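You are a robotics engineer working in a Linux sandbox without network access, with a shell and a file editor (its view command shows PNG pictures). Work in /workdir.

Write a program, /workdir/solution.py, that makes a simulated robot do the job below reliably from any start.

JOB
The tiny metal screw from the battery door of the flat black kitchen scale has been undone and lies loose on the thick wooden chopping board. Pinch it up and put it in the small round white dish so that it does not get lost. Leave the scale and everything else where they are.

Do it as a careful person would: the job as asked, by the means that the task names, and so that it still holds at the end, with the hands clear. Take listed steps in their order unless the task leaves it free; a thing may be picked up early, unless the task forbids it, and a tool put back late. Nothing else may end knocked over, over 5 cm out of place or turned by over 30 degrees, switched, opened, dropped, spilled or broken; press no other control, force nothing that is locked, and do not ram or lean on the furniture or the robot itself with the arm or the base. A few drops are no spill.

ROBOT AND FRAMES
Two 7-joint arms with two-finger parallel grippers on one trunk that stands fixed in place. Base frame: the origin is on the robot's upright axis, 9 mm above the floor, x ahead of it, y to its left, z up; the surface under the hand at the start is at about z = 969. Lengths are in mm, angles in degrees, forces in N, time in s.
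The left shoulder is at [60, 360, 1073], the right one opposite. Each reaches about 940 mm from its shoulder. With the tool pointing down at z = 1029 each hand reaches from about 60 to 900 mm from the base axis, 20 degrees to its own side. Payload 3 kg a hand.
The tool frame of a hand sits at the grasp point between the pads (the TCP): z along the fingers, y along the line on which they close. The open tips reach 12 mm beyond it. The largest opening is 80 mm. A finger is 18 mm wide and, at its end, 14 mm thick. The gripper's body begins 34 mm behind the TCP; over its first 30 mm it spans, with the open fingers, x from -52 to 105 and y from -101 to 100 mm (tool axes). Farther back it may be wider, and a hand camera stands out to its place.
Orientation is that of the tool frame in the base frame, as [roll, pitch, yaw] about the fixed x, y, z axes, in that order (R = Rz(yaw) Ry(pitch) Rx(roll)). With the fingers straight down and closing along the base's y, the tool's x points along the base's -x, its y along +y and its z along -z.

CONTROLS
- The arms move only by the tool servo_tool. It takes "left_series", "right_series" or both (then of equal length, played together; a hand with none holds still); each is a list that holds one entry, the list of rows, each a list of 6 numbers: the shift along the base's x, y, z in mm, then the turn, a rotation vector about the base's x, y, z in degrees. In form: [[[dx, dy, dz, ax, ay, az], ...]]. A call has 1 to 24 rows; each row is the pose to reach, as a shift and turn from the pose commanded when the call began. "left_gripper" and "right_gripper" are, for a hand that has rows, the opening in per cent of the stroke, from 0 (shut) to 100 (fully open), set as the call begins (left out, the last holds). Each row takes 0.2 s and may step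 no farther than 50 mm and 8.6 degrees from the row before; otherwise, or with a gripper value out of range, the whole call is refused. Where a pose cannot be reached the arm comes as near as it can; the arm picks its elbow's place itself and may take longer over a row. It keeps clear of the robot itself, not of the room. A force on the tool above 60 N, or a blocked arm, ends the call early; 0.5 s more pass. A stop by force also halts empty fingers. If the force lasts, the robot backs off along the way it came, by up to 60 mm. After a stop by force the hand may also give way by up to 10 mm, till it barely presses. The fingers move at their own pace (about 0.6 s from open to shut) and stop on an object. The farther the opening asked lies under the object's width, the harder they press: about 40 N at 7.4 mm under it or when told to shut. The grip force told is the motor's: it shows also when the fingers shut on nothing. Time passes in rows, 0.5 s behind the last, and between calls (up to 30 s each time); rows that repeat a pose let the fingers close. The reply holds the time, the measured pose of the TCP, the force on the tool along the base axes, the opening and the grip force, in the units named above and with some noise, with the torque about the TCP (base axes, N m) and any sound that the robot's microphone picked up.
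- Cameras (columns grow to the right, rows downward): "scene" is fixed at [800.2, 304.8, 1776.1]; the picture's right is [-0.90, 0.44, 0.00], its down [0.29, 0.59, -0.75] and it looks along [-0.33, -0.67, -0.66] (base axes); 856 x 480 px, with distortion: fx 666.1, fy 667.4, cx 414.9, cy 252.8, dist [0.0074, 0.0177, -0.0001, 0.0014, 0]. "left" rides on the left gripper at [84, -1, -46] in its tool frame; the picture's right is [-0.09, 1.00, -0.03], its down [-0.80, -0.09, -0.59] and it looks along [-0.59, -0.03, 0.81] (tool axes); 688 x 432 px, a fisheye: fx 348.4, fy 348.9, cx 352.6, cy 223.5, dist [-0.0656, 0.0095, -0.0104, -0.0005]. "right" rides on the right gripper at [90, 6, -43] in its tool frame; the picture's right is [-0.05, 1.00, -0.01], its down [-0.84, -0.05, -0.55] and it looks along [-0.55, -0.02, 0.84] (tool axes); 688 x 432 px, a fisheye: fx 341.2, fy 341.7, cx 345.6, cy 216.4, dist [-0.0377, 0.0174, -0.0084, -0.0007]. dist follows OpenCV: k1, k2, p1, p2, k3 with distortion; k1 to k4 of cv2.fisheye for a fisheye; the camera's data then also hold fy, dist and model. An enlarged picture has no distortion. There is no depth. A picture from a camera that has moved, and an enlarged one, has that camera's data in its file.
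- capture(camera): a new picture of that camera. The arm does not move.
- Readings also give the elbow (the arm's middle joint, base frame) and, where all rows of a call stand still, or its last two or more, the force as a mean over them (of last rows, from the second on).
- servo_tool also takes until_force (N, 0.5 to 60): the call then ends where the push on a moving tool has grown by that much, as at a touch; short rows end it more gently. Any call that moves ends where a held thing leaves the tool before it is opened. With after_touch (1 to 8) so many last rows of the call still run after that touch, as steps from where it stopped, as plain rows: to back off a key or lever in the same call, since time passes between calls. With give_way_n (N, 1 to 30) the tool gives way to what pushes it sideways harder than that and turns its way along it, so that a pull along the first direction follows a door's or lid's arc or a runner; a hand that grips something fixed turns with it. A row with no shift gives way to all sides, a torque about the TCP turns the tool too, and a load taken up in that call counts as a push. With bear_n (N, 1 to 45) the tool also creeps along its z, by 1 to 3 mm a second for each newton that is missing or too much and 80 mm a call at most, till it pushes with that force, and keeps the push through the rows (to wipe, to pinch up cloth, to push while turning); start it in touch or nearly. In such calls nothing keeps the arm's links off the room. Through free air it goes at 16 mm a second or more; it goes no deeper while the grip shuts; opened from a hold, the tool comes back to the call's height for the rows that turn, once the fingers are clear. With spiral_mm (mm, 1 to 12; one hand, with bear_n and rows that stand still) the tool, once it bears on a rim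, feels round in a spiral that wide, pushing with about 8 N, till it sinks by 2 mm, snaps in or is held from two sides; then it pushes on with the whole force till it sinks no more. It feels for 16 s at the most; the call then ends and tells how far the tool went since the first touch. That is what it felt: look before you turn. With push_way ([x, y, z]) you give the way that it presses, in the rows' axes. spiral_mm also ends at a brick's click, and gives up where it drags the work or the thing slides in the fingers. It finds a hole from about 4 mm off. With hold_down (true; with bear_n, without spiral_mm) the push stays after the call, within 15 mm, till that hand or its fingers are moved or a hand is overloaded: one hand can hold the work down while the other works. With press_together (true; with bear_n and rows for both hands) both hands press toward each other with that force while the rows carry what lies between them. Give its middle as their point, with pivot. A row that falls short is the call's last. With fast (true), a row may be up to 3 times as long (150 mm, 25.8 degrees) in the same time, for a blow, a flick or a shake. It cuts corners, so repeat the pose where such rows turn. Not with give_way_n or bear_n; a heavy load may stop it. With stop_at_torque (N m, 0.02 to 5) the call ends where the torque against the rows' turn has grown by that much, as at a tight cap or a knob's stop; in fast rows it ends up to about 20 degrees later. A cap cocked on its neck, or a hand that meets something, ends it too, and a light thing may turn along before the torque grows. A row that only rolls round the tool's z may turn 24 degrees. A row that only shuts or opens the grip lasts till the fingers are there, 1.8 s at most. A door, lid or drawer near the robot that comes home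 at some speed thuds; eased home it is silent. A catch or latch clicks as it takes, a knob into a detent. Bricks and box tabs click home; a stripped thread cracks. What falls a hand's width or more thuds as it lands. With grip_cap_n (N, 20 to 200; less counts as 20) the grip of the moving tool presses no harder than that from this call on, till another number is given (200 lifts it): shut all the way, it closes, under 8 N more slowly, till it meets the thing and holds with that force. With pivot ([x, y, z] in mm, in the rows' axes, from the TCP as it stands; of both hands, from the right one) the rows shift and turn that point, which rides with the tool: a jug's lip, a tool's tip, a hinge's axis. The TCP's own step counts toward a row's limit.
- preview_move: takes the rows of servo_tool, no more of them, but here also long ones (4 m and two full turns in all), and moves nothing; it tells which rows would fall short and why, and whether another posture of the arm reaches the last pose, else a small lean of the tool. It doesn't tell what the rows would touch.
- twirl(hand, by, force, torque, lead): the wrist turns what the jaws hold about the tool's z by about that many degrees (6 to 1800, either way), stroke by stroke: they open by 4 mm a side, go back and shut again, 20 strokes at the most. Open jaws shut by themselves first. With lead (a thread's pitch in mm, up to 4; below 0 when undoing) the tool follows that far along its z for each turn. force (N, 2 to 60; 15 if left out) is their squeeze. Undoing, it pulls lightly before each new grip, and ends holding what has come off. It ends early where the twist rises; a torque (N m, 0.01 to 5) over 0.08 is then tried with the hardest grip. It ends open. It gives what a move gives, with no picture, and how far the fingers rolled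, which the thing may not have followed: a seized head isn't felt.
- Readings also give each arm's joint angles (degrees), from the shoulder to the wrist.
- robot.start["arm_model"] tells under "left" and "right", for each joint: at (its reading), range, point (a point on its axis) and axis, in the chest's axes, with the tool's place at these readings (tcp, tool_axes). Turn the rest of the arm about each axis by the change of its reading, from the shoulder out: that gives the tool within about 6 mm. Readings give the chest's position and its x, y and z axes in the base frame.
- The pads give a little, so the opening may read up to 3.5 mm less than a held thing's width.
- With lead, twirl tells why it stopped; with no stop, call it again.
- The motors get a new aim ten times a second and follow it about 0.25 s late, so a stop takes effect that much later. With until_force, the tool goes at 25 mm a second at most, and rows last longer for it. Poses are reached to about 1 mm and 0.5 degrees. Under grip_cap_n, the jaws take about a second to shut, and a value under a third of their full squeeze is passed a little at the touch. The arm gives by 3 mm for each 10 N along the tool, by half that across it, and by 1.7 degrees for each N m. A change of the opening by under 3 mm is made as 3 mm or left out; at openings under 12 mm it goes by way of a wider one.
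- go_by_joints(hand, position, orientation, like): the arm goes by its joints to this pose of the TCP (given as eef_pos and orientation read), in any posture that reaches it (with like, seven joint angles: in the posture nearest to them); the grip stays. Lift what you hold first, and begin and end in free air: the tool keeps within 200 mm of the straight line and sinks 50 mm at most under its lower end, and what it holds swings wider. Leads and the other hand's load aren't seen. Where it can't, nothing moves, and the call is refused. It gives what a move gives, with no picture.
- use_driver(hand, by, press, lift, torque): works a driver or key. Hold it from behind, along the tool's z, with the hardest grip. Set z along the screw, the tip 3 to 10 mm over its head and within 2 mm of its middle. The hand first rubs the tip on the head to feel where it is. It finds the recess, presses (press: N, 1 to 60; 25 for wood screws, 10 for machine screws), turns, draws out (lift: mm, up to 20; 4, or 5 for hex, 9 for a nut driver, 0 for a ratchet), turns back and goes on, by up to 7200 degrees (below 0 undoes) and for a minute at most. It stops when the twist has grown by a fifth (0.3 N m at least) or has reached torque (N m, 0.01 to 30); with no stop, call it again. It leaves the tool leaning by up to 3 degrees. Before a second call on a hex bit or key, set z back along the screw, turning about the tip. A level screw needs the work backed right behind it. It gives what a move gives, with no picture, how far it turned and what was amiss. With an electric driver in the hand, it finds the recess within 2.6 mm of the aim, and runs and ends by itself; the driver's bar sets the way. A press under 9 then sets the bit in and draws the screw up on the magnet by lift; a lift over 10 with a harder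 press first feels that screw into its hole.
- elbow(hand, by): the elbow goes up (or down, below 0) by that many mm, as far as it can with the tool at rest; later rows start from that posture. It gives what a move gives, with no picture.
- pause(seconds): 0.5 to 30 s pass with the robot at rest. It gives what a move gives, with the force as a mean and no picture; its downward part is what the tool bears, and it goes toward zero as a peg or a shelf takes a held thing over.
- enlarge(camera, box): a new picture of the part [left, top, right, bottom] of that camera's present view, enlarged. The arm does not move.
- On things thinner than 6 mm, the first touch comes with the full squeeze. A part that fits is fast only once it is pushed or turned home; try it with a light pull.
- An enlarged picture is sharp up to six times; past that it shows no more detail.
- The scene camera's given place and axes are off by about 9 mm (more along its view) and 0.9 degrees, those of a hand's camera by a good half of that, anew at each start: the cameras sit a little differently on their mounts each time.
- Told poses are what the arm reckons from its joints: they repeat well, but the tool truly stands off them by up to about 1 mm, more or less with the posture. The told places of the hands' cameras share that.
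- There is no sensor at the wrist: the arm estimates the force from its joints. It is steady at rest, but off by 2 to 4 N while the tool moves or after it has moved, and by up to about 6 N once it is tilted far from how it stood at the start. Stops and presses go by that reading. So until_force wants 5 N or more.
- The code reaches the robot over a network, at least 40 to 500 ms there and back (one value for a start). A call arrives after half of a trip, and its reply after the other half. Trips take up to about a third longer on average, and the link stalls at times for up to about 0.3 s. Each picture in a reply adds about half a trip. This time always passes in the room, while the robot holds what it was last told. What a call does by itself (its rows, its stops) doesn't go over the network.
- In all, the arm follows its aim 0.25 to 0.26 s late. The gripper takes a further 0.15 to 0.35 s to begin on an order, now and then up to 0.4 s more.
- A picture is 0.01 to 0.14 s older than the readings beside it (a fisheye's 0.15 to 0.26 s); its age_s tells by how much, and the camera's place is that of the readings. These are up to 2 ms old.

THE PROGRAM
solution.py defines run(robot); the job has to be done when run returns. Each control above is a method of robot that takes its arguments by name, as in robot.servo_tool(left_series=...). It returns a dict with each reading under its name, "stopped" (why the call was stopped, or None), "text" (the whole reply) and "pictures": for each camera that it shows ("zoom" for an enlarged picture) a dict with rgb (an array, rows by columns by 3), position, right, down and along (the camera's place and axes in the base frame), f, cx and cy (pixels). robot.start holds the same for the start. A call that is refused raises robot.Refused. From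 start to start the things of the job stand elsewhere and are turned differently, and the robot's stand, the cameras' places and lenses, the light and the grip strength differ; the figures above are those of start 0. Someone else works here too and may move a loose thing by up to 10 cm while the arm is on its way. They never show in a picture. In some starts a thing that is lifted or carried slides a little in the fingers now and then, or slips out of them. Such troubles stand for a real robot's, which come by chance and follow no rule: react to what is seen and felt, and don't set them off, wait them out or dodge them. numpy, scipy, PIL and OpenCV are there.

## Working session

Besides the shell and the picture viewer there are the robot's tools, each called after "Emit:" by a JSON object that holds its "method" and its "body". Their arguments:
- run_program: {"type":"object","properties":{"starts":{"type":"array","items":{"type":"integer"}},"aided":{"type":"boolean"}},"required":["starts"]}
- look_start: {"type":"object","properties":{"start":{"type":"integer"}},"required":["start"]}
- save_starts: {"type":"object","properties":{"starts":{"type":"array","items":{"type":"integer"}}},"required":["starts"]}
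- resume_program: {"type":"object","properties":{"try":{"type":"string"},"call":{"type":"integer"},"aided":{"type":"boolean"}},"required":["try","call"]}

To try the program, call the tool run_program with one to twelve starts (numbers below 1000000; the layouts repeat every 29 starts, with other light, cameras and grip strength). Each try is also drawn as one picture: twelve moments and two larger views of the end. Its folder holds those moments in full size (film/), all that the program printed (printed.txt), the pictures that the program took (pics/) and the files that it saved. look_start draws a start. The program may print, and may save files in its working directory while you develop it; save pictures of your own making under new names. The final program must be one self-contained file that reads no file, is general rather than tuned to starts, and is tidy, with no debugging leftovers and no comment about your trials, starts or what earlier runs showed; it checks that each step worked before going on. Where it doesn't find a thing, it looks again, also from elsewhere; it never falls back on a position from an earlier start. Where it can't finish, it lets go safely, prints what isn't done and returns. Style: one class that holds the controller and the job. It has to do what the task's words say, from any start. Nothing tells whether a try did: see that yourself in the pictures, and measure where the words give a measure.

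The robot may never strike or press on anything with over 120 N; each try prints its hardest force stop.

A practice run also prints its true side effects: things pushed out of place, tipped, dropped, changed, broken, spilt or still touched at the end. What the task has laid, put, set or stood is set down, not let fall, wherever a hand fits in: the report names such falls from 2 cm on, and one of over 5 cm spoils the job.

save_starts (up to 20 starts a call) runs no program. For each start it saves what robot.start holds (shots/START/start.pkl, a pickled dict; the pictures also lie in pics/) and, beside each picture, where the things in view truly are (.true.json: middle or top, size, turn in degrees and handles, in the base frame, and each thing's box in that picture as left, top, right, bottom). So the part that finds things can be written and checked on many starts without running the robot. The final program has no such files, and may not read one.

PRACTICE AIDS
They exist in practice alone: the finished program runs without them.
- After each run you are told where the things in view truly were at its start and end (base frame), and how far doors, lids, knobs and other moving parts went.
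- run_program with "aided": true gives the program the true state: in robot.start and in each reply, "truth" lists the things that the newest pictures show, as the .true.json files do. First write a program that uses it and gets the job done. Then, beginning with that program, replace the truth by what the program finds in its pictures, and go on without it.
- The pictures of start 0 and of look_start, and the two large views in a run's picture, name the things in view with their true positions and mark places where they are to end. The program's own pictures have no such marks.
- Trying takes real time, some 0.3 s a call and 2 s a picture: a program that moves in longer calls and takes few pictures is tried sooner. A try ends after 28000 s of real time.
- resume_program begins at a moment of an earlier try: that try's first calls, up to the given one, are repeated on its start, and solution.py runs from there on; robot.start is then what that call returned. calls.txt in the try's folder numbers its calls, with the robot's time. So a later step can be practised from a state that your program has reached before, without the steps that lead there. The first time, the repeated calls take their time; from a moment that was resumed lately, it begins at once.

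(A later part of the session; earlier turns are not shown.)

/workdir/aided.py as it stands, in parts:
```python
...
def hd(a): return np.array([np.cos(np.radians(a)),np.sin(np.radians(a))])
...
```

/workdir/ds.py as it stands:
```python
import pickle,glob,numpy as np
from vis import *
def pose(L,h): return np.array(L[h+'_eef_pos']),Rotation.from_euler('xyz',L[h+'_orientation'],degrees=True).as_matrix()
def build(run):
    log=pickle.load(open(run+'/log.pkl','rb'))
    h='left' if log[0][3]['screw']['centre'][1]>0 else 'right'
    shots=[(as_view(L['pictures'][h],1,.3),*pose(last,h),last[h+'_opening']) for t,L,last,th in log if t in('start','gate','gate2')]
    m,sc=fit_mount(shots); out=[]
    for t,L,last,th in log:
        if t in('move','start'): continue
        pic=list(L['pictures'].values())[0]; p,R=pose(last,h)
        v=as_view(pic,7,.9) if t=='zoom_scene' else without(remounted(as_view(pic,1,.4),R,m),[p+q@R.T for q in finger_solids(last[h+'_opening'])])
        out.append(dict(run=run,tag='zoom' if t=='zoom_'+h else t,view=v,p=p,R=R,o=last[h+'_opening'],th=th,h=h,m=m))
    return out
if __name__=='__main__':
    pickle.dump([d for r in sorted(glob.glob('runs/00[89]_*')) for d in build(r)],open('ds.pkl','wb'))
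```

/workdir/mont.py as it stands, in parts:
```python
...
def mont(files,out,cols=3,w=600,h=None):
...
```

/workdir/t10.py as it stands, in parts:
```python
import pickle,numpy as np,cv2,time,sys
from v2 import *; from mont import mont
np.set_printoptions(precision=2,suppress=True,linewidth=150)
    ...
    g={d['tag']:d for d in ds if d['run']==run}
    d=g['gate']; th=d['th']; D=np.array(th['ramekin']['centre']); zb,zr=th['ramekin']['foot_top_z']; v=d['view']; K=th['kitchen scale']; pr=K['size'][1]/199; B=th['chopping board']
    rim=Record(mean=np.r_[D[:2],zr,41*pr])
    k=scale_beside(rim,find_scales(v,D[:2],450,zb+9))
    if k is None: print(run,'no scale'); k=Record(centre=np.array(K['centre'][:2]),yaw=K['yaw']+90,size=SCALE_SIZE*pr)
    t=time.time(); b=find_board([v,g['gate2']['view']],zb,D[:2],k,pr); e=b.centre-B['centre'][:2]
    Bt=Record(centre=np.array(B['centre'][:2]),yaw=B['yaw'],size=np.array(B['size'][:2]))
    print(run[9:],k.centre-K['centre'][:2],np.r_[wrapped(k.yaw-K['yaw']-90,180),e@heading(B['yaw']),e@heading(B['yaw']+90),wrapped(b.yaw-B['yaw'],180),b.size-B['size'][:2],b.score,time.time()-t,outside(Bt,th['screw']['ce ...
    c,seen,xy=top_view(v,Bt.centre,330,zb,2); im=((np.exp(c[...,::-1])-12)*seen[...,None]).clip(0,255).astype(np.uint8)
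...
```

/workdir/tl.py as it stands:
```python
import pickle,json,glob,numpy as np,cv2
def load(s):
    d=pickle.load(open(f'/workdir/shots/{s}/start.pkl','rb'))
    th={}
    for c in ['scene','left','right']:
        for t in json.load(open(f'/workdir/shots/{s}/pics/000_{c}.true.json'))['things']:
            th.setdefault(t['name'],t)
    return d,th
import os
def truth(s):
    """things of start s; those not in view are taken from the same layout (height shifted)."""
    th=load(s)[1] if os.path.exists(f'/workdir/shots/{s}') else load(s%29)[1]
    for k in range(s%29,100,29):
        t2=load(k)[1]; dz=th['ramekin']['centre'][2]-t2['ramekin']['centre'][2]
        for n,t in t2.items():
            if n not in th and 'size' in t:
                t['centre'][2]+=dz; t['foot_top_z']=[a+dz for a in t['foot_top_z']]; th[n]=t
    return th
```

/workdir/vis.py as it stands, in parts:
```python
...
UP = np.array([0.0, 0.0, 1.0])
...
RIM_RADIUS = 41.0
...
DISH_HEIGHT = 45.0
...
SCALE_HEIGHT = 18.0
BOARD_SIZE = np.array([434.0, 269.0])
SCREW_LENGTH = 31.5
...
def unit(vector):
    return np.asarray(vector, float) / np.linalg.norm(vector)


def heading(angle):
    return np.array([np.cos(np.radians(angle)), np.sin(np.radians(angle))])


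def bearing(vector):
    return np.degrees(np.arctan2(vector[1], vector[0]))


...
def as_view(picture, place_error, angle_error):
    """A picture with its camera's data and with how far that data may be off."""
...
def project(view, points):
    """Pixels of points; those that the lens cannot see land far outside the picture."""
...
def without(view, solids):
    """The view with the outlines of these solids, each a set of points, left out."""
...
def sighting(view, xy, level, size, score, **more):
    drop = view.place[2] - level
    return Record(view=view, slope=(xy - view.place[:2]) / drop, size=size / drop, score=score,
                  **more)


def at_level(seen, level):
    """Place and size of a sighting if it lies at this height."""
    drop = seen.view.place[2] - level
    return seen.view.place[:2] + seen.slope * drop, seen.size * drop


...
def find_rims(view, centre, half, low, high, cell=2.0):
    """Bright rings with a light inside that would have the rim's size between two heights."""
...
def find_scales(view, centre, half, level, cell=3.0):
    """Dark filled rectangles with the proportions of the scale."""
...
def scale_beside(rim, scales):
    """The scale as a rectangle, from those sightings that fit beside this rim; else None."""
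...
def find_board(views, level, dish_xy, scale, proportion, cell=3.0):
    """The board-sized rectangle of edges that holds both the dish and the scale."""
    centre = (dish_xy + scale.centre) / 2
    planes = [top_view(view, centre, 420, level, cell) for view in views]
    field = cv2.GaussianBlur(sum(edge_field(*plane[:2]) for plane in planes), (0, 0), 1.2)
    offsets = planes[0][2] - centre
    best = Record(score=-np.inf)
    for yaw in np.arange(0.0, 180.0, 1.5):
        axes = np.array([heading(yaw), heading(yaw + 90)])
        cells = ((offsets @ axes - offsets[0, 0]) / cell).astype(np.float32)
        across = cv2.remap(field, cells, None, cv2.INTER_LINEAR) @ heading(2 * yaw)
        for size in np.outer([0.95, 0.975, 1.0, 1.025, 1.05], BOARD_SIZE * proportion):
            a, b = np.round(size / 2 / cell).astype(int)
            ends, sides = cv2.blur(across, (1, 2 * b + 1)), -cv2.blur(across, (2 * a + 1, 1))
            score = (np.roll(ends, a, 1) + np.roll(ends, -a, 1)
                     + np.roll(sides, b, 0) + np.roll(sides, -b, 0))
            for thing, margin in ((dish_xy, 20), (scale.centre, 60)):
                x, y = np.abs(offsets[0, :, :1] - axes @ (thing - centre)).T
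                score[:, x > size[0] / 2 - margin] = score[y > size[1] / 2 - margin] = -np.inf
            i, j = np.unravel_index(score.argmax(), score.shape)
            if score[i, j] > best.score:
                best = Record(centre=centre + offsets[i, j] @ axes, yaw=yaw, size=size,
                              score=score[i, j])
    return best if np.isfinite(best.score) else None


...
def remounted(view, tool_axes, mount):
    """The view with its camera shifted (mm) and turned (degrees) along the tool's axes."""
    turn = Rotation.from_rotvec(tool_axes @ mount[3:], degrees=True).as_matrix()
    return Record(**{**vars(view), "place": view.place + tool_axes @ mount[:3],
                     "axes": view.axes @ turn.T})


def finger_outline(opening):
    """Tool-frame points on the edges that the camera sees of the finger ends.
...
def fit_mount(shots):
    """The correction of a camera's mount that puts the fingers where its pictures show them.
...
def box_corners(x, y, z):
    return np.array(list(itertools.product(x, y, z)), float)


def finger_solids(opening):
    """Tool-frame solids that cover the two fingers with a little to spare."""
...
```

View /workdir/v/a.png

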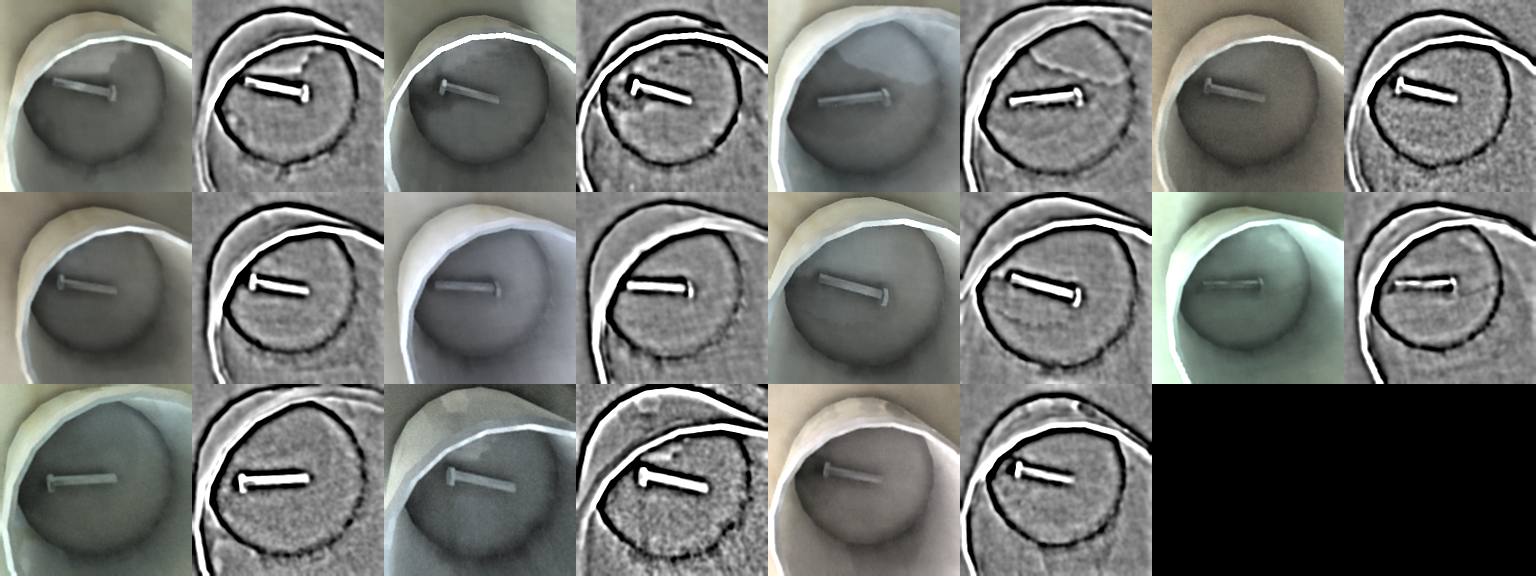

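```bash
cd /workdir && export OMP_NUM_THREADS=1 OPENBLAS_NUM_THREADS=1 && cat >> tl.py <<'E'
def true_board(th):
    from types import SimpleNamespace as R
    K=th['kitchen scale']; hd=lambda a:np.array([np.cos(np.radians(a)),np.sin(np.radians(a))])
    if 'chopping board' in th:
        B=th['chopping board']; return R(centre=np.array(B['centre'][:2]),yaw=B['yaw'],size=np.array(B['size'][:2]),sure=1)
    return R(centre=np.array(K['centre'][:2])+hd(K['yaw'])*104*K['size'][0]/161+hd(K['yaw']+90)*5,yaw=K['yaw'],size=np.array([434,269])*K['size'][1]/199,sure=0)
E
python - <<'E'
s=open('t10.py').read()
s=s.replace("from v2 import *","from tl import *; from v2 import *").replace("; B=th['chopping board']\n","; Bt=true_board(th); B=dict(vars(Bt))\n").replace("time.time()-t,outside","B['sure'],outside")
open('t10.py','w').write(s)
E
python t10.py
```

```text
start1 [0.56 0.82] [  0.19   4.61  -7.26  -2.   -11.61  -6.63   3.89   1.   -53.52]
start11 [3.58 0.9 ] [ -0.53  10.9    0.27  -1.   -20.5  -12.71   3.51   0.   -64.5 ]
start3 [ 3.85 -6.24] [  0.    -0.88  -1.08   0.    -0.47  -0.08   4.33   1.   -78.  ]
runs/009_start16 no scale
start16 [0. 0.] [  0.    -5.33  45.43   0.5   11.61   7.2    2.81   0.   -77.37]
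start18 [1.65 4.11] [  0.26  14.55 -11.44   0.    21.67  13.51   3.54   1.   -75.77]
start19 [-0.73  1.65] [  0.53 -30.17  -3.15   1.   -10.73  -6.95   3.36   1.   -66.02]
start2 [-4.1   3.36] [  0.18 -42.74 -11.86   2.    10.55   7.33   3.08   1.   -84.81]
start23 [ -0.42 -17.73] [ -0.13   4.83  -1.23  -1.   -21.15 -13.11   3.56   0.   -66.35]
start24 [-0.08 -1.56] [  0.8   -4.14   4.12   0.   -11.61  -7.2    3.61   0.   -81.72]
runs/009_start26 no scale
start26 [0. 0.] [  0.    12.68 -28.87   0.5   20.64  13.58   3.18   1.   -59.38]
start4 [-6.49 -7.51] [ -0.4    2.27   3.68  -0.5  -23.34 -14.46   2.92   0.   -67.69]
runs/009_start5 no scale
start5 [0. 0.] [  0.    -5.22   2.09  -1.5    0.     0.     4.18   0.   -95.18]
start6 [ 2.08 -0.35] [ -0.05   6.97 -10.69  -1.    -1.17  -0.22   3.05   1.   -81.53]
start8 [-7.44 -1.19] [ -0.03 -38.71  -9.15  -0.5   11.2    7.58   3.28   1.   -62.34]
start9 [-2.96 -8.53] [  0.14 -11.79  -8.65   0.   -20.99 -12.59   3.37   1.   -55.72]
0 -95 -67; 1 -53 -63; 2 -84 -51; 3 -78 -77; 4 -67 -114; 5 -94 -93; 6 -81 -69; 7 -47 -37; 8 -62 -96; 9 -55 -32; 10 -57 -41; 11 -62 -51; 12 -89 -33; 13 -59 -68; 14 -59 -72; 15 -106 -79; 17 -87 -80; 18 -75 -114; 19 -66 -36; 20 -70 -64; 21 -66 -86; 22 -61 -46; 23 -66 -52; 25 -58 -65; 26 -59 -49; 27 -75 -42; 28 -72 -60; 
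```

View /workdir/v/a.png

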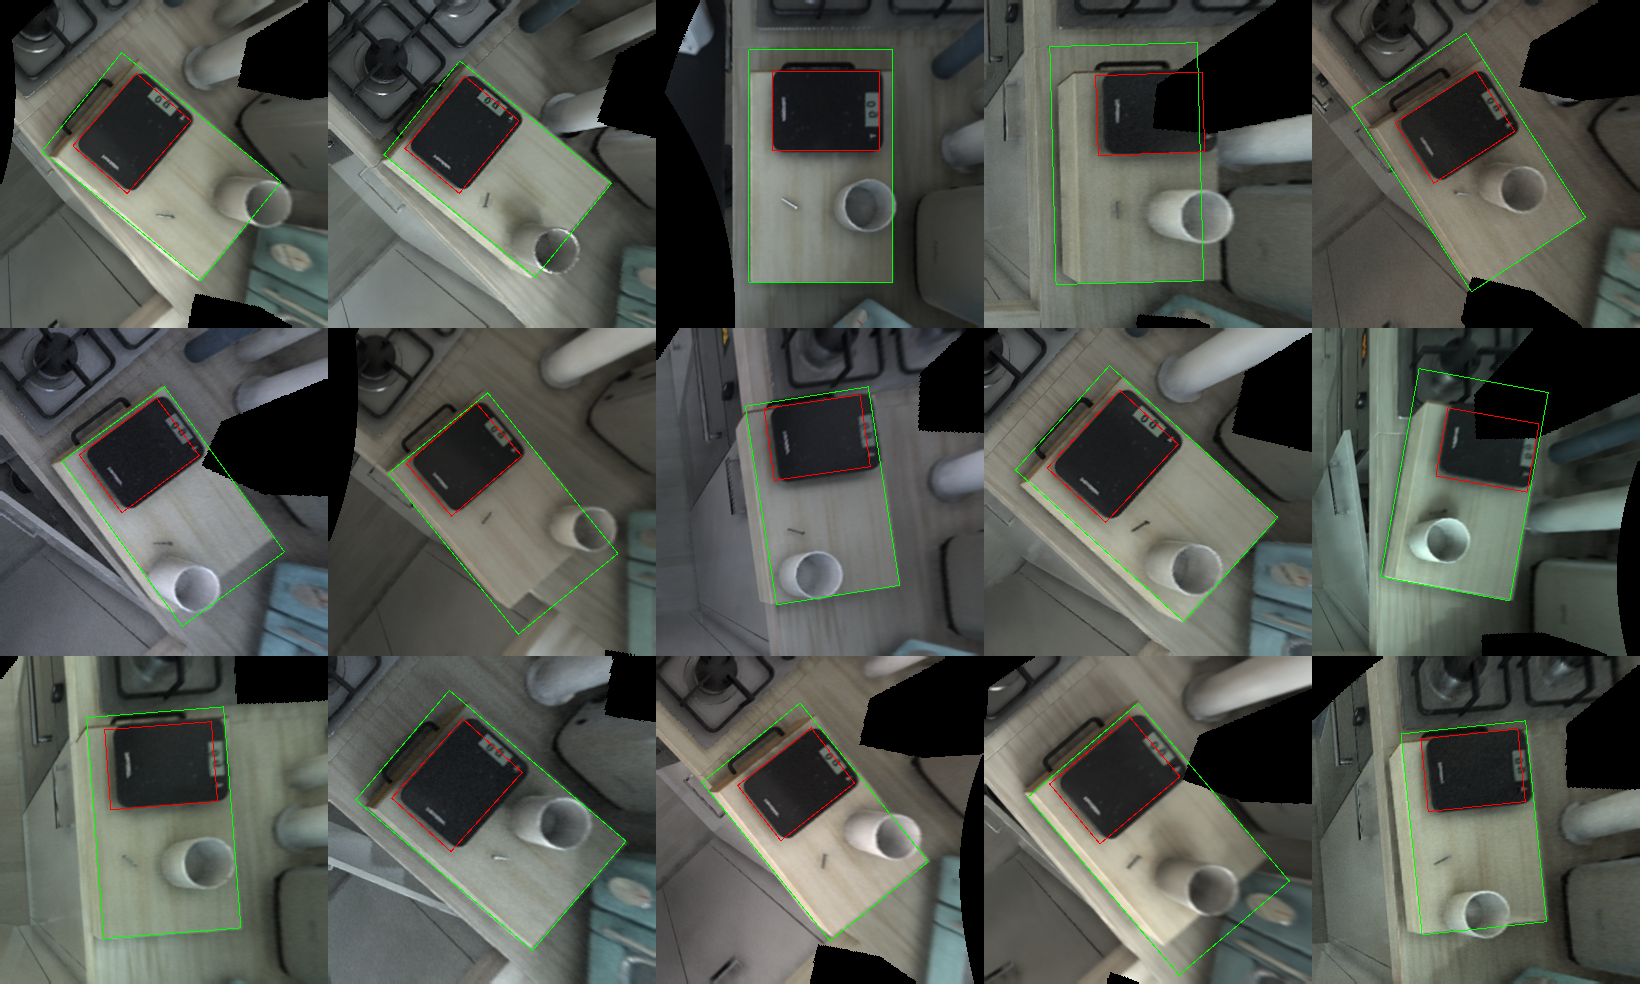

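```bash
cd /workdir && export OMP_NUM_THREADS=1 OPENBLAS_NUM_THREADS=1 && sed -i 's/BOARD_SIZE = np.array(\[434.0, 269.0\])/BOARD_SIZE = np.array([392.0, 269.0])/; s/\[0.95, 0.975, 1.0, 1.025, 1.05\]/[0.96, 0.98, 1.0, 1.02]/' vis.py && python - <<'E'
s=open('tl.py').read()
s=s[:s.index('def true_board')]+'''def true_board(th):
    from types import SimpleNamespace as R
    K=th['kitchen scale']; hd=lambda a:np.array([np.cos(np.radians(a)),np.sin(np.radians(a))]); pr=K['size'][1]/199
    if 'chopping board' in th:
        B=th['chopping board']; c=np.array(B['centre'][:2]); u=hd(B['yaw']); u=u*np.sign(u@(c-K['centre'][:2]))
        return R(centre=c+u*21*pr,yaw=B['yaw'],size=np.array([392,269])*pr,sure=1)
    return R(centre=np.array(K['centre'][:2])+hd(K['yaw'])*(96+21)*pr+hd(K['yaw']+90)*5,yaw=K['yaw'],size=np.array([392,269])*pr,sure=0)
'''
open('tl.py','w').write(s)
s=open('ds.py').read()
s=s.replace("    for t,L,last,th in log:\n        if t in('move','start'): continue","""    t,L,last,th=log[0]
    for c in ('scene','left','right'):
        v=as_view(L['pictures'][c],*((7,.9) if c=='scene' else (2,.5)))
        if c!='scene':
            p,R=pose(last,c); v=without(remounted(v,R,fit_mount([(v,p,R,79.9)])[0]),[p+q@R.T for q in finger_solids(80)])
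        out.append(dict(run=run,tag='start_'+c,view=v,th=th,h=h))
    for t,L,last,th in log:
        if t in('move','start'): continue""")
open('ds.py','w').write(s)
s=open('t10.py').read()
s=s.replace("    k=scale_beside(rim,find_scales(v,D[:2],450,zb+9))","""    V=[]
    for tag in ('start_scene','start_left','start_right','gate'):
        w=g[tag]['view']; r=find_rims(w,D[:2],100,zr-40,zr+40)
        if r: w.place[:2]+=D[:2]-at_level(r[0],zr)[0]; V.append(w)
    k=scale_beside(rim,[s for w in V for s in find_scales(w,D[:2],450,zb+9)])""").replace("[v,g['gate2']['view']]","V")
s=s[:s.rindex("from tl import *")]
open('t10.py','w').write(s)
E
python ds.py; python t10.py
```

```text
start1 [6.27 1.46] [ -0.18   5.45  -1.63  -0.5    7.6    5.22   8.62   1.   -53.46]
start11 [0.02 2.4 ] [ -1.34  -3.38   4.88  -1.     7.41   5.08   9.32   0.   -64.5 ]
start3 [2.54 0.08] [  0.     3.44   1.27   0.     0.     0.     8.38   1.   -77.96]
start16 [ -0.05 -10.18] [  0.49  -5.11  24.51   0.5    8.39   5.76   6.77   0.   -77.37]
start18 [4.47 1.34] [  0.26   5.21  -6.5    0.     7.56   5.19   7.46   1.   -76.04]
start19 [9.47 1.73] [  0.13   3.04  -5.07  -0.5    7.56   5.19   7.74   1.   -65.79]
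start2 [2.38 2.38] [  0.4    3.7   -2.47   0.5    0.     0.     7.89   1.   -85.34]
start23 [ -1.35 -14.14] [  0.23  -7.06   8.37  -1.     7.64   5.24   6.     0.   -66.35]
start24 [ 5.88 -0.72] [  0.4   -2.52  -0.56   0.    -8.39  -5.76   9.24   0.   -81.72]
start26 [  0.71 -17.61] [  1.31   4.73  -6.36   0.5    0.     0.     7.76   1.   -59.92]
start4 [5.08 0.58] [  0.63  -3.05   4.09  -0.5    0.     0.     6.73   0.   -67.69]
start5 [ 2.52 -0.52] [  0.51  -3.76   4.54   0.     8.39   5.76   7.23   0.   -95.18]
start6 [10.11  0.98] [ -0.16   2.87   1.43  -1.     0.     0.     8.21   1.   -81.42]
start8 [ -1.84 -11.93] [  1.01   3.65  -3.71  -0.5    8.23   5.65   4.32   1.   -62.6 ]
start9 [5.04 3.58] [ -0.71   2.5  -12.01  -1.5    7.68   5.27   7.04   1.   -56.02]
```

```bash
cd /workdir && export OMP_NUM_THREADS=1 OPENBLAS_NUM_THREADS=1 && cat > v2.py <<'E'
from vis import *
DISH_INSIDE=39.2; DISH_FOOT=41.0; FLOOR_RADIUS=35.0
P=dict(px=1.0,sat=0.08,foot=41.0,inside=39.2,w=0.7,lift=1)
def sample(image, pixels):
    return cv2.remap(image, pixels.astype(np.float32), None, cv2.INTER_LINEAR)

def edge_score(view, points, ways, width, least):
    """For each row of edge points, how surely the picture gets lighter along their ways."""
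    if not hasattr(view,'grey'): view.grey=(view.rgb.mean(axis=2)/np.median(view.rgb)).astype(np.float32)
    pixels = project(view, points)
    steps = project(view, points + width * ways) - pixels
    steps *= np.maximum(1, P['px'] / (np.linalg.norm(steps, axis=-1, keepdims=True) + 1e-6))
    rise = sample(view.grey, pixels + steps) - sample(view.grey, pixels - steps)
    seen = sample(view.clear, pixels + steps) & sample(view.clear, pixels - steps)
    return (seen * rise / (np.abs(rise) + P['sat'])).sum(axis=1) / np.maximum(seen.sum(axis=1), least)

def dish_edges(camera, level, trials):
    """Points on the rim's inner edge and the near side of the foot, and the ways to the light side,
    for each trial x, y and proportion of a dish with its rim at this level."""
    angles = np.r_[np.arange(0, 360, 10), np.arange(-60, 61, 12)]
    foot = (np.arange(len(angles)) >= 36)[:, None]
    to_camera = camera[:2] - trials[:, :2]
    outward = np.dstack([*heading(bearing(to_camera.T)[:, None] + angles), np.zeros((len(trials), len(angles)))])
    offsets = np.where(foot, outward * P['foot'] - UP * (DISH_HEIGHT - P['lift']), outward * P['inside'])
    points = np.insert(trials[:, :2], 2, level, axis=1)[:, None] + offsets * trials[:, 2:, None]
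    facing = ((camera - points) * outward).sum(axis=2, keepdims=True) > 10
    return np.where(foot & ~facing, camera + UP*50, points), np.where(foot, -outward, outward)

def fit_dish(view, rim, half):
    best = np.r_[rim.mean[:2], rim.mean[3] / RIM_RADIUS]
    for pitch, count, growth, width in ((3.0, half // 3, 0.05, 2.0), (1.0, 4, 0.015, 1.4), (0.3, 4, 0.004, P['w'])):
        ticks = pitch * np.arange(-count, count + 1)
        trials = best + box_corners(ticks, ticks, growth * (np.arange(-1, 2) if pitch > 2 else np.arange(-3, 4)))
        scores = edge_score(view, *dish_edges(view.place, rim.mean[2], trials), width, 30)
        best = trials[scores.argmax()]
        if pitch>2: second=scores[np.linalg.norm(trials[:,:2]-best[:2],axis=1)>25].max(); first=scores.max()
    return sighting(view,best[:2],rim.mean[2],best[2]*RIM_RADIUS,scores.max(),second=second,first=first)
E
cat > t6.py <<'E'
import pickle,numpy as np,cv2,time,sys
from v2 import *; from mont import mont
from multiprocessing import Pool
cv2.setNumThreads(1)
np.set_printoptions(precision=3,suppress=True,linewidth=150)
ds=[d for d in pickle.load(open('ds.pkl','rb')) if d['tag'] in('gate','zoom','survey','hover','overdish','after','after2')]
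def f(i):
    d=ds[i]
    th=d['th']; D=np.array(th['ramekin']['centre']); zr=th['ramekin']['foot_top_z'][1]; v=d['view']
    pr=th['kitchen scale']['size'][1]/199
    t=time.time(); r=fit_dish(v,Record(mean=np.r_[D[:2]+7.3,zr,41*pr*1.02]),60); t=time.time()-t
    xy,sz=at_level(r,zr); u=unit(D[:2]-v.place[:2]); e=xy-D[:2]
    return [r.score,r.first,r.second,e@u,e@[-u[1],u[0]],sz/41/pr,t]
P0=dict(P)
for ch in eval(sys.argv[1]):
    P.update(P0); P.update(ch); print(ch)
    with Pool(2) as p: out=np.array(p.map(f,range(len(ds))))
    tags=np.array([d['tag'] for d in ds])
    for k in dict.fromkeys(tags):
        a=out[tags==k]; ok=np.hypot(a[:,3],a[:,4])<15; b=a[ok]
        print(f"{k:9s} bad {a[~ok,:2].round(2).tolist()} score {b[:,0].min():.2f} {b[:,0].mean():.2f} first {b[:,1].min():.2f} {b[:,1].mean():.2f} sec {a[:,2].max():.2f} along {b[:,3].mean():.1f}+-{b[:,3].std():.1f} side {b[:,4].mean():.1f}+-{b[:,4].std():.1f} size {b[:,5].mean():.3f}+-{b[:,5].std():.3f}")
E
python t6.py "[{},dict(sat=.25),dict(foot=40),dict(foot=42),dict(px=1.8)]"
```

```text
{}
gate      bad [] score 0.56 0.70 first 0.31 0.65 sec 0.37 along -4.8+-3.7 side 0.2+-2.8 size 0.954+-0.026
zoom      bad [] score 0.61 0.73 first 0.61 0.75 sec 0.50 along -2.9+-3.8 side 0.1+-2.5 size 0.989+-0.010
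survey    bad [[0.68, 0.75]] score 0.58 0.66 first 0.46 0.65 sec 0.45 along -3.5+-4.3 side 0.6+-3.8 size 0.964+-0.026
hover     bad [] score 0.30 0.65 first 0.31 0.69 sec 0.42 along -3.2+-2.1 side 0.6+-1.1 size 0.974+-0.015
overdish  bad [[0.23, 0.22]] score 0.49 0.64 first 0.47 0.70 sec 0.44 along -2.4+-2.3 side 1.2+-1.2 size 0.970+-0.016
after     bad [] score 0.60 0.69 first 0.70 0.76 sec 0.42 along -1.9+-1.6 side 0.5+-0.9 size 0.982+-0.022
after2    bad [] score 0.57 0.74 first 0.67 0.77 sec 0.51 along -0.9+-0.7 side 0.6+-1.0 size 1.000+-0.007
{'sat': 0.25}
gate      bad [] score 0.39 0.50 first 0.23 0.47 sec 0.21 along -4.9+-3.7 side -0.0+-2.7 size 0.962+-0.024
zoom      bad [] score 0.40 0.50 first 0.45 0.54 sec 0.33 along -2.9+-3.8 side 0.1+-2.5 size 0.989+-0.010
survey    bad [[0.46, 0.54]] score 0.35 0.44 first 0.32 0.47 sec 0.27 along -3.3+-4.2 side 0.3+-3.8 size 0.970+-0.021
hover     bad [] score 0.20 0.44 first 0.20 0.48 sec 0.26 along -3.2+-2.1 side 0.6+-1.1 size 0.974+-0.014
overdish  bad [[0.11, 0.12]] score 0.31 0.43 first 0.34 0.51 sec 0.27 along -2.3+-2.3 side 1.1+-1.2 size 0.974+-0.019
after     bad [] score 0.38 0.47 first 0.50 0.56 sec 0.23 along -1.9+-1.4 side 0.4+-0.9 size 0.983+-0.021
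after2    bad [] score 0.38 0.53 first 0.46 0.57 sec 0.29 along -0.5+-1.2 side 0.8+-0.9 size 1.007+-0.016
{'foot': 40}
gate      bad [] score 0.59 0.70 first 0.31 0.66 sec 0.36 along -4.9+-3.6 side 0.1+-2.7 size 0.960+-0.023
zoom      bad [] score 0.62 0.74 first 0.67 0.75 sec 0.49 along -3.2+-3.6 side 0.2+-2.5 size 0.997+-0.009
survey    bad [[0.67, 0.73]] score 0.54 0.65 first 0.51 0.66 sec 0.45 along -3.5+-4.3 side 0.5+-3.7 size 0.974+-0.026
hover     bad [] score 0.29 0.64 first 0.33 0.69 sec 0.42 along -3.4+-2.0 side 0.7+-1.3 size 0.982+-0.015
overdish  bad [[0.17, 0.23]] score 0.53 0.63 first 0.45 0.71 sec 0.43 along -2.6+-2.2 side 1.1+-1.6 size 0.978+-0.020
after     bad [] score 0.60 0.68 first 0.71 0.76 sec 0.42 along -2.2+-1.6 side 0.7+-1.0 size 0.988+-0.023
after2    bad [] score 0.54 0.70 first 0.66 0.76 sec 0.51 along -0.9+-1.0 side 0.7+-1.0 size 1.004+-0.015
{'foot': 42}
gate      bad [] score 0.54 0.69 first 0.32 0.64 sec 0.36 along -4.5+-3.7 side 0.0+-2.8 size 0.949+-0.024
zoom      bad [] score 0.58 0.67 first 0.56 0.73 sec 0.50 along -2.7+-3.7 side 0.1+-2.6 size 0.982+-0.009
survey    bad [[0.68, 0.68]] score 0.56 0.64 first 0.45 0.64 sec 0.45 along -3.3+-4.2 side 0.2+-3.8 size 0.960+-0.019
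hover     bad [] score 0.31 0.65 first 0.28 0.67 sec 0.41 along -3.1+-2.1 side 0.3+-0.7 size 0.966+-0.012
overdish  bad [[0.14, 0.22], [0.33, 0.44]] score 0.46 0.62 first 0.60 0.71 sec 0.47 along -1.8+-1.9 side 0.5+-0.7 size 0.966+-0.016
after     bad [] score 0.59 0.69 first 0.67 0.75 sec 0.42 along -1.3+-1.2 side 0.2+-0.6 size 0.980+-0.012
after2    bad [] score 0.57 0.74 first 0.67 0.76 sec 0.51 along -0.5+-1.0 side 0.4+-0.8 size 0.995+-0.016
{'px': 1.8}
gate      bad [] score 0.57 0.75 first 0.32 0.65 sec 0.38 along -5.3+-3.7 side 0.4+-3.0 size 0.938+-0.026
zoom      bad [] score 0.68 0.77 first 0.61 0.75 sec 0.50 along -2.9+-3.7 side 0.2+-2.6 size 0.985+-0.011
survey    bad [[0.73, 0.76]] score 0.64 0.71 first 0.46 0.65 sec 0.47 along -3.7+-4.4 side 0.7+-3.8 size 0.960+-0.023
hover     bad [] score 0.36 0.70 first 0.31 0.69 sec 0.42 along -3.3+-2.0 side 0.7+-1.1 size 0.971+-0.016
overdish  bad [[0.26, 0.23]] score 0.52 0.64 first 0.47 0.70 sec 0.44 along -2.4+-2.1 side 1.1+-1.1 size 0.972+-0.018
after     bad [] score 0.62 0.71 first 0.70 0.76 sec 0.42 along -2.0+-1.6 side 0.5+-1.0 size 0.983+-0.023
after2    bad [] score 0.61 0.76 first 0.67 0.77 sec 0.51 along -0.9+-0.8 side 0.5+-1.0 size 1.000+-0.007
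```

```bash
cd /workdir && export OMP_NUM_THREADS=1 OPENBLAS_NUM_THREADS=1 && cat > t11.py <<'E'
import pickle,numpy as np,cv2,time,sys
from v2 import *; from scipy.optimize import minimize
np.set_printoptions(precision=2,suppress=True,linewidth=150)
ds=[d for d in pickle.load(open('ds.pkl','rb')) if d['tag'] in('gate','zoom','survey','hover','overdish','after','after2')]
for d in ds: d['view'].grey=(d['view'].rgb.mean(axis=2)/np.median(d['view'].rgb)).astype(np.float32)
runs=list(dict.fromkeys(d['run'] for d in ds)); M={r:np.zeros(6) for r in runs}
P['sat']=.2
def sc(d,m,dz,w):
    th=d['th']; pr=th['kitchen scale']['size'][1]/199; D=th['ramekin']['centre']; v=remounted(d['view'],d['R'],m)
    zr=(D[2]+sum(th['ramekin']['foot_top_z']))/3+22.5*pr
    return edge_score(v,*dish_edges(v.place,zr+dz,np.array([[*D[:2],pr]])),w,30)[0]
def nm(f,x,s):
    return minimize(lambda x:-f(x),x,method='Nelder-Mead',options=dict(initial_simplex=np.vstack([x,x+np.diag(s)]),xatol=.02,fatol=1e-4,maxfev=400))
g=np.array([39.2,41,1,0.])
def setg(g): P.update(inside=g[0],foot=g[1],lift=g[2])
for w in (2,1.2,.8,.8):
    for r in runs:
        S=[d for d in ds if d['run']==r]; M[r]=nm(lambda m:np.mean([sc(d,m,g[3],w) for d in S]),M[r],[1.5,1,1.5,.3,.3,.3]).x
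    def f(g): setg(g); return np.mean([sc(d,M[d['run']],g[3],w) for d in ds])
    o=nm(f,g,[.5,.5,1,-1]); g=o.x; setg(g); A=np.array(list(M.values())); print(w,-o.fun,g,A.mean(0),A.std(0))
for r in runs: d=[d for d in ds if d['run']==r][0]; print(r[9:],d['h'],M[r],d['m'])
E
python t11.py
```

```text
2 0.5218685066990931 [39.2  41.7   3.69 -0.27] [ 0.59 -0.56 -1.    0.05 -0.06  0.09] [1.07 1.02 1.87 0.26 0.22 0.28]
1.2 0.48310228748239087 [39.18 41.79  3.52 -0.27] [-0.64 -0.33 -0.42 -0.08 -0.03  0.15] [1.3  0.94 1.99 0.27 0.21 0.3 ]
0.8 0.4487471696247183 [39.18 41.81  3.34 -0.27] [-0.71 -0.08 -0.44 -0.06 -0.02  0.16] [1.26 0.83 1.89 0.26 0.21 0.28]
0.8 0.45956721233111514 [39.19 41.9   3.34 -0.26] [-0.55 -0.12 -0.34 -0.06 -0.07  0.13] [1.28 0.83 1.81 0.26 0.24 0.27]
start1 right [-0.05  0.   -0.31 -0.01 -0.28  0.05] [ 2.47  4.59 -1.56  0.16 -0.01 -0.11]
start11 right [-0.28  0.45 -0.91  0.02  0.16  0.24] [-6.03  0.4  11.46 -0.08  0.01  0.06]
start3 left [-0.68  1.08 -0.46  0.43  0.18  0.43] [ 0.04 -3.41  6.43  0.64  0.01 -0.48]
start16 left [-0.34  0.4  -0.1   0.09 -0.11  0.46] [  6.12  -1.67 -11.42   0.17  -0.01  -0.11]
start18 right [ 0.12  0.36 -1.39 -0.03  0.02  0.53] [-5.51 -0.79 -5.18 -0.25 -0.    0.17]
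start19 right [ 0.22  0.65 -0.37  0.01 -0.29  0.16] [-2.52 -0.45 -6.01  0.49  0.02 -0.34]
start2 right [-0.03  0.81 -0.19  0.01 -0.23  0.27] [-3.16  6.    6.35  0.08  0.   -0.06]
start23 left [-0.51 -0.59 -1.16 -0.53  0.2  -0.05] [ 7.14  7.76 -0.61  0.17  0.   -0.11]
start24 right [ 0.03 -0.03  0.25 -0.54 -0.23  0.52] [-2.51 -0.28  3.18  0.16  0.   -0.11]
start26 left [ 0.63 -0.52 -1.85 -0.15 -0.6  -0.06] [ 1.46 -1.79 -4.11 -0.48 -0.03  0.35]
start4 left [-0.12 -1.06 -1.52 -0.38 -0.01 -0.2 ] [-1.53 -0.52  0.95  0.16  0.01 -0.12]
start5 right [-0.56 -1.5  -0.66 -0.27  0.18 -0.44] [ 1.61 -2.65  8.09 -0.08  0.01  0.06]
start6 right [-0.7   0.36 -1.24 -0.08 -0.14  0.09] [ 5.   -3.53 -1.52  0.57 -0.03 -0.41]
start8 right [-5.13 -1.93  6.06  0.22  0.36  0.04] [ 3.77 -3.23 -2.71 -0.4   0.    0.29]
start9 left [-0.82 -0.26 -1.31  0.23 -0.23 -0.11] [ 0.6  -4.99  5.11 -0.08 -0.    0.06]
```

```bash
cd /workdir && export OMP_NUM_THREADS=1 OPENBLAS_NUM_THREADS=1 && python t6.py "[dict(foot=41.9,lift=3.3,sat=.12,w=.9)]" && cat > t12.py <<'E'
import pickle,numpy as np,cv2,sys
from ds import *; from mont import mont
log=pickle.load(open('runs/009_start8/log.pkl','rb')); h='right'
shots=[(as_view(L['pictures'][h],1,.3),*pose(last,h),last[h+'_opening']) for t,L,last,th in log if t in('start','gate','gate2','survey','hover')]
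m=fit_mount(shots[:3])[0]
for s in shots: print(np.round(np.r_[fit_mount([s])],2))
ims=[]
for v,p,R,o in shots[:4]:
    v2=remounted(v,R,m); pts=p+next(finger_outline(o))@R.T
    for k in (slice(0,25),slice(25,50)):
        uv=project(v2,pts[k]); c=uv.mean(0); M=np.array([[3,0,150-3*c[0]],[0,3,140-3*c[1]]])
        im=cv2.warpAffine(v.rgb[...,::-1],M,(300,300),flags=cv2.INTER_CUBIC)
        for q in uv: cv2.circle(im,tuple(np.round(M@[*q,1]).astype(int)),1,(0,255,0),-1)
        ims.append(im)
mont(ims,'v/a.png',4,300,300)
E
python t12.py; cat runs/009_start8/txt.txt | grep dish
```

```text
{'foot': 41.9, 'lift': 3.3, 'sat': 0.12, 'w': 0.9}
gate      bad [] score 0.53 0.64 first 0.29 0.61 sec 0.32 along -5.0+-3.8 side -0.1+-2.7 size 0.963+-0.021
zoom      bad [] score 0.58 0.69 first 0.60 0.69 sec 0.43 along -3.1+-3.6 side 0.3+-2.5 size 0.996+-0.009
survey    bad [[0.6, 0.67]] score 0.49 0.61 first 0.47 0.61 sec 0.38 along -3.4+-4.3 side 0.5+-3.7 size 0.976+-0.025
hover     bad [] score 0.27 0.61 first 0.29 0.63 sec 0.36 along -3.3+-2.1 side 0.6+-1.0 size 0.980+-0.013
overdish  bad [[0.14, 0.18]] score 0.45 0.60 first 0.43 0.65 sec 0.39 along -2.6+-2.2 side 1.3+-1.2 size 0.968+-0.016
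after     bad [] score 0.58 0.65 first 0.63 0.69 sec 0.34 along -1.8+-1.4 side 0.5+-0.7 size 0.982+-0.016
after2    bad [] score 0.54 0.70 first 0.60 0.71 sec 0.43 along -0.5+-1.0 side 0.7+-0.8 size 1.000+-0.013
[ 3.31 -3.01 -2.52 -0.49  0.    0.35  0.61]
[ 4.12 -3.37 -2.64 -0.32 -0.    0.24  0.62]
[ 3.7  -3.23 -2.81 -0.4   0.    0.29  0.57]
[ 4.04 -3.13 -2.88 -0.49  0.    0.35  0.57]
[ 3.61 -3.02 -2.93 -0.49  0.    0.35  0.64]
[ 4.06 -3.24 -2.71 -0.57  0.    0.41  0.52]
  gate [750.0, -99.0, 1008.0] -139.0 2 dish [839.0, -68.0, 1028.0]
  gate2 [750.0, -99.0, 1008.0] -139.0 2 dish [839.0, -68.0, 1028.0]
  survey [750.0, -99.0, 1008.0] -139.0 2 dish [839.0, -68.0, 1028.0]
  hover [750.0, -99.0, 1008.0] -139.0 2 dish [839.0, -68.0, 1028.0]
  hover [750.0, -99.0, 1008.0] -139.0 2 dish [839.0, -68.0, 1028.0]
  overdish [750.0, -99.0, 1008.0] -139.0 2 dish [839.0, -68.0, 1028.0]
```

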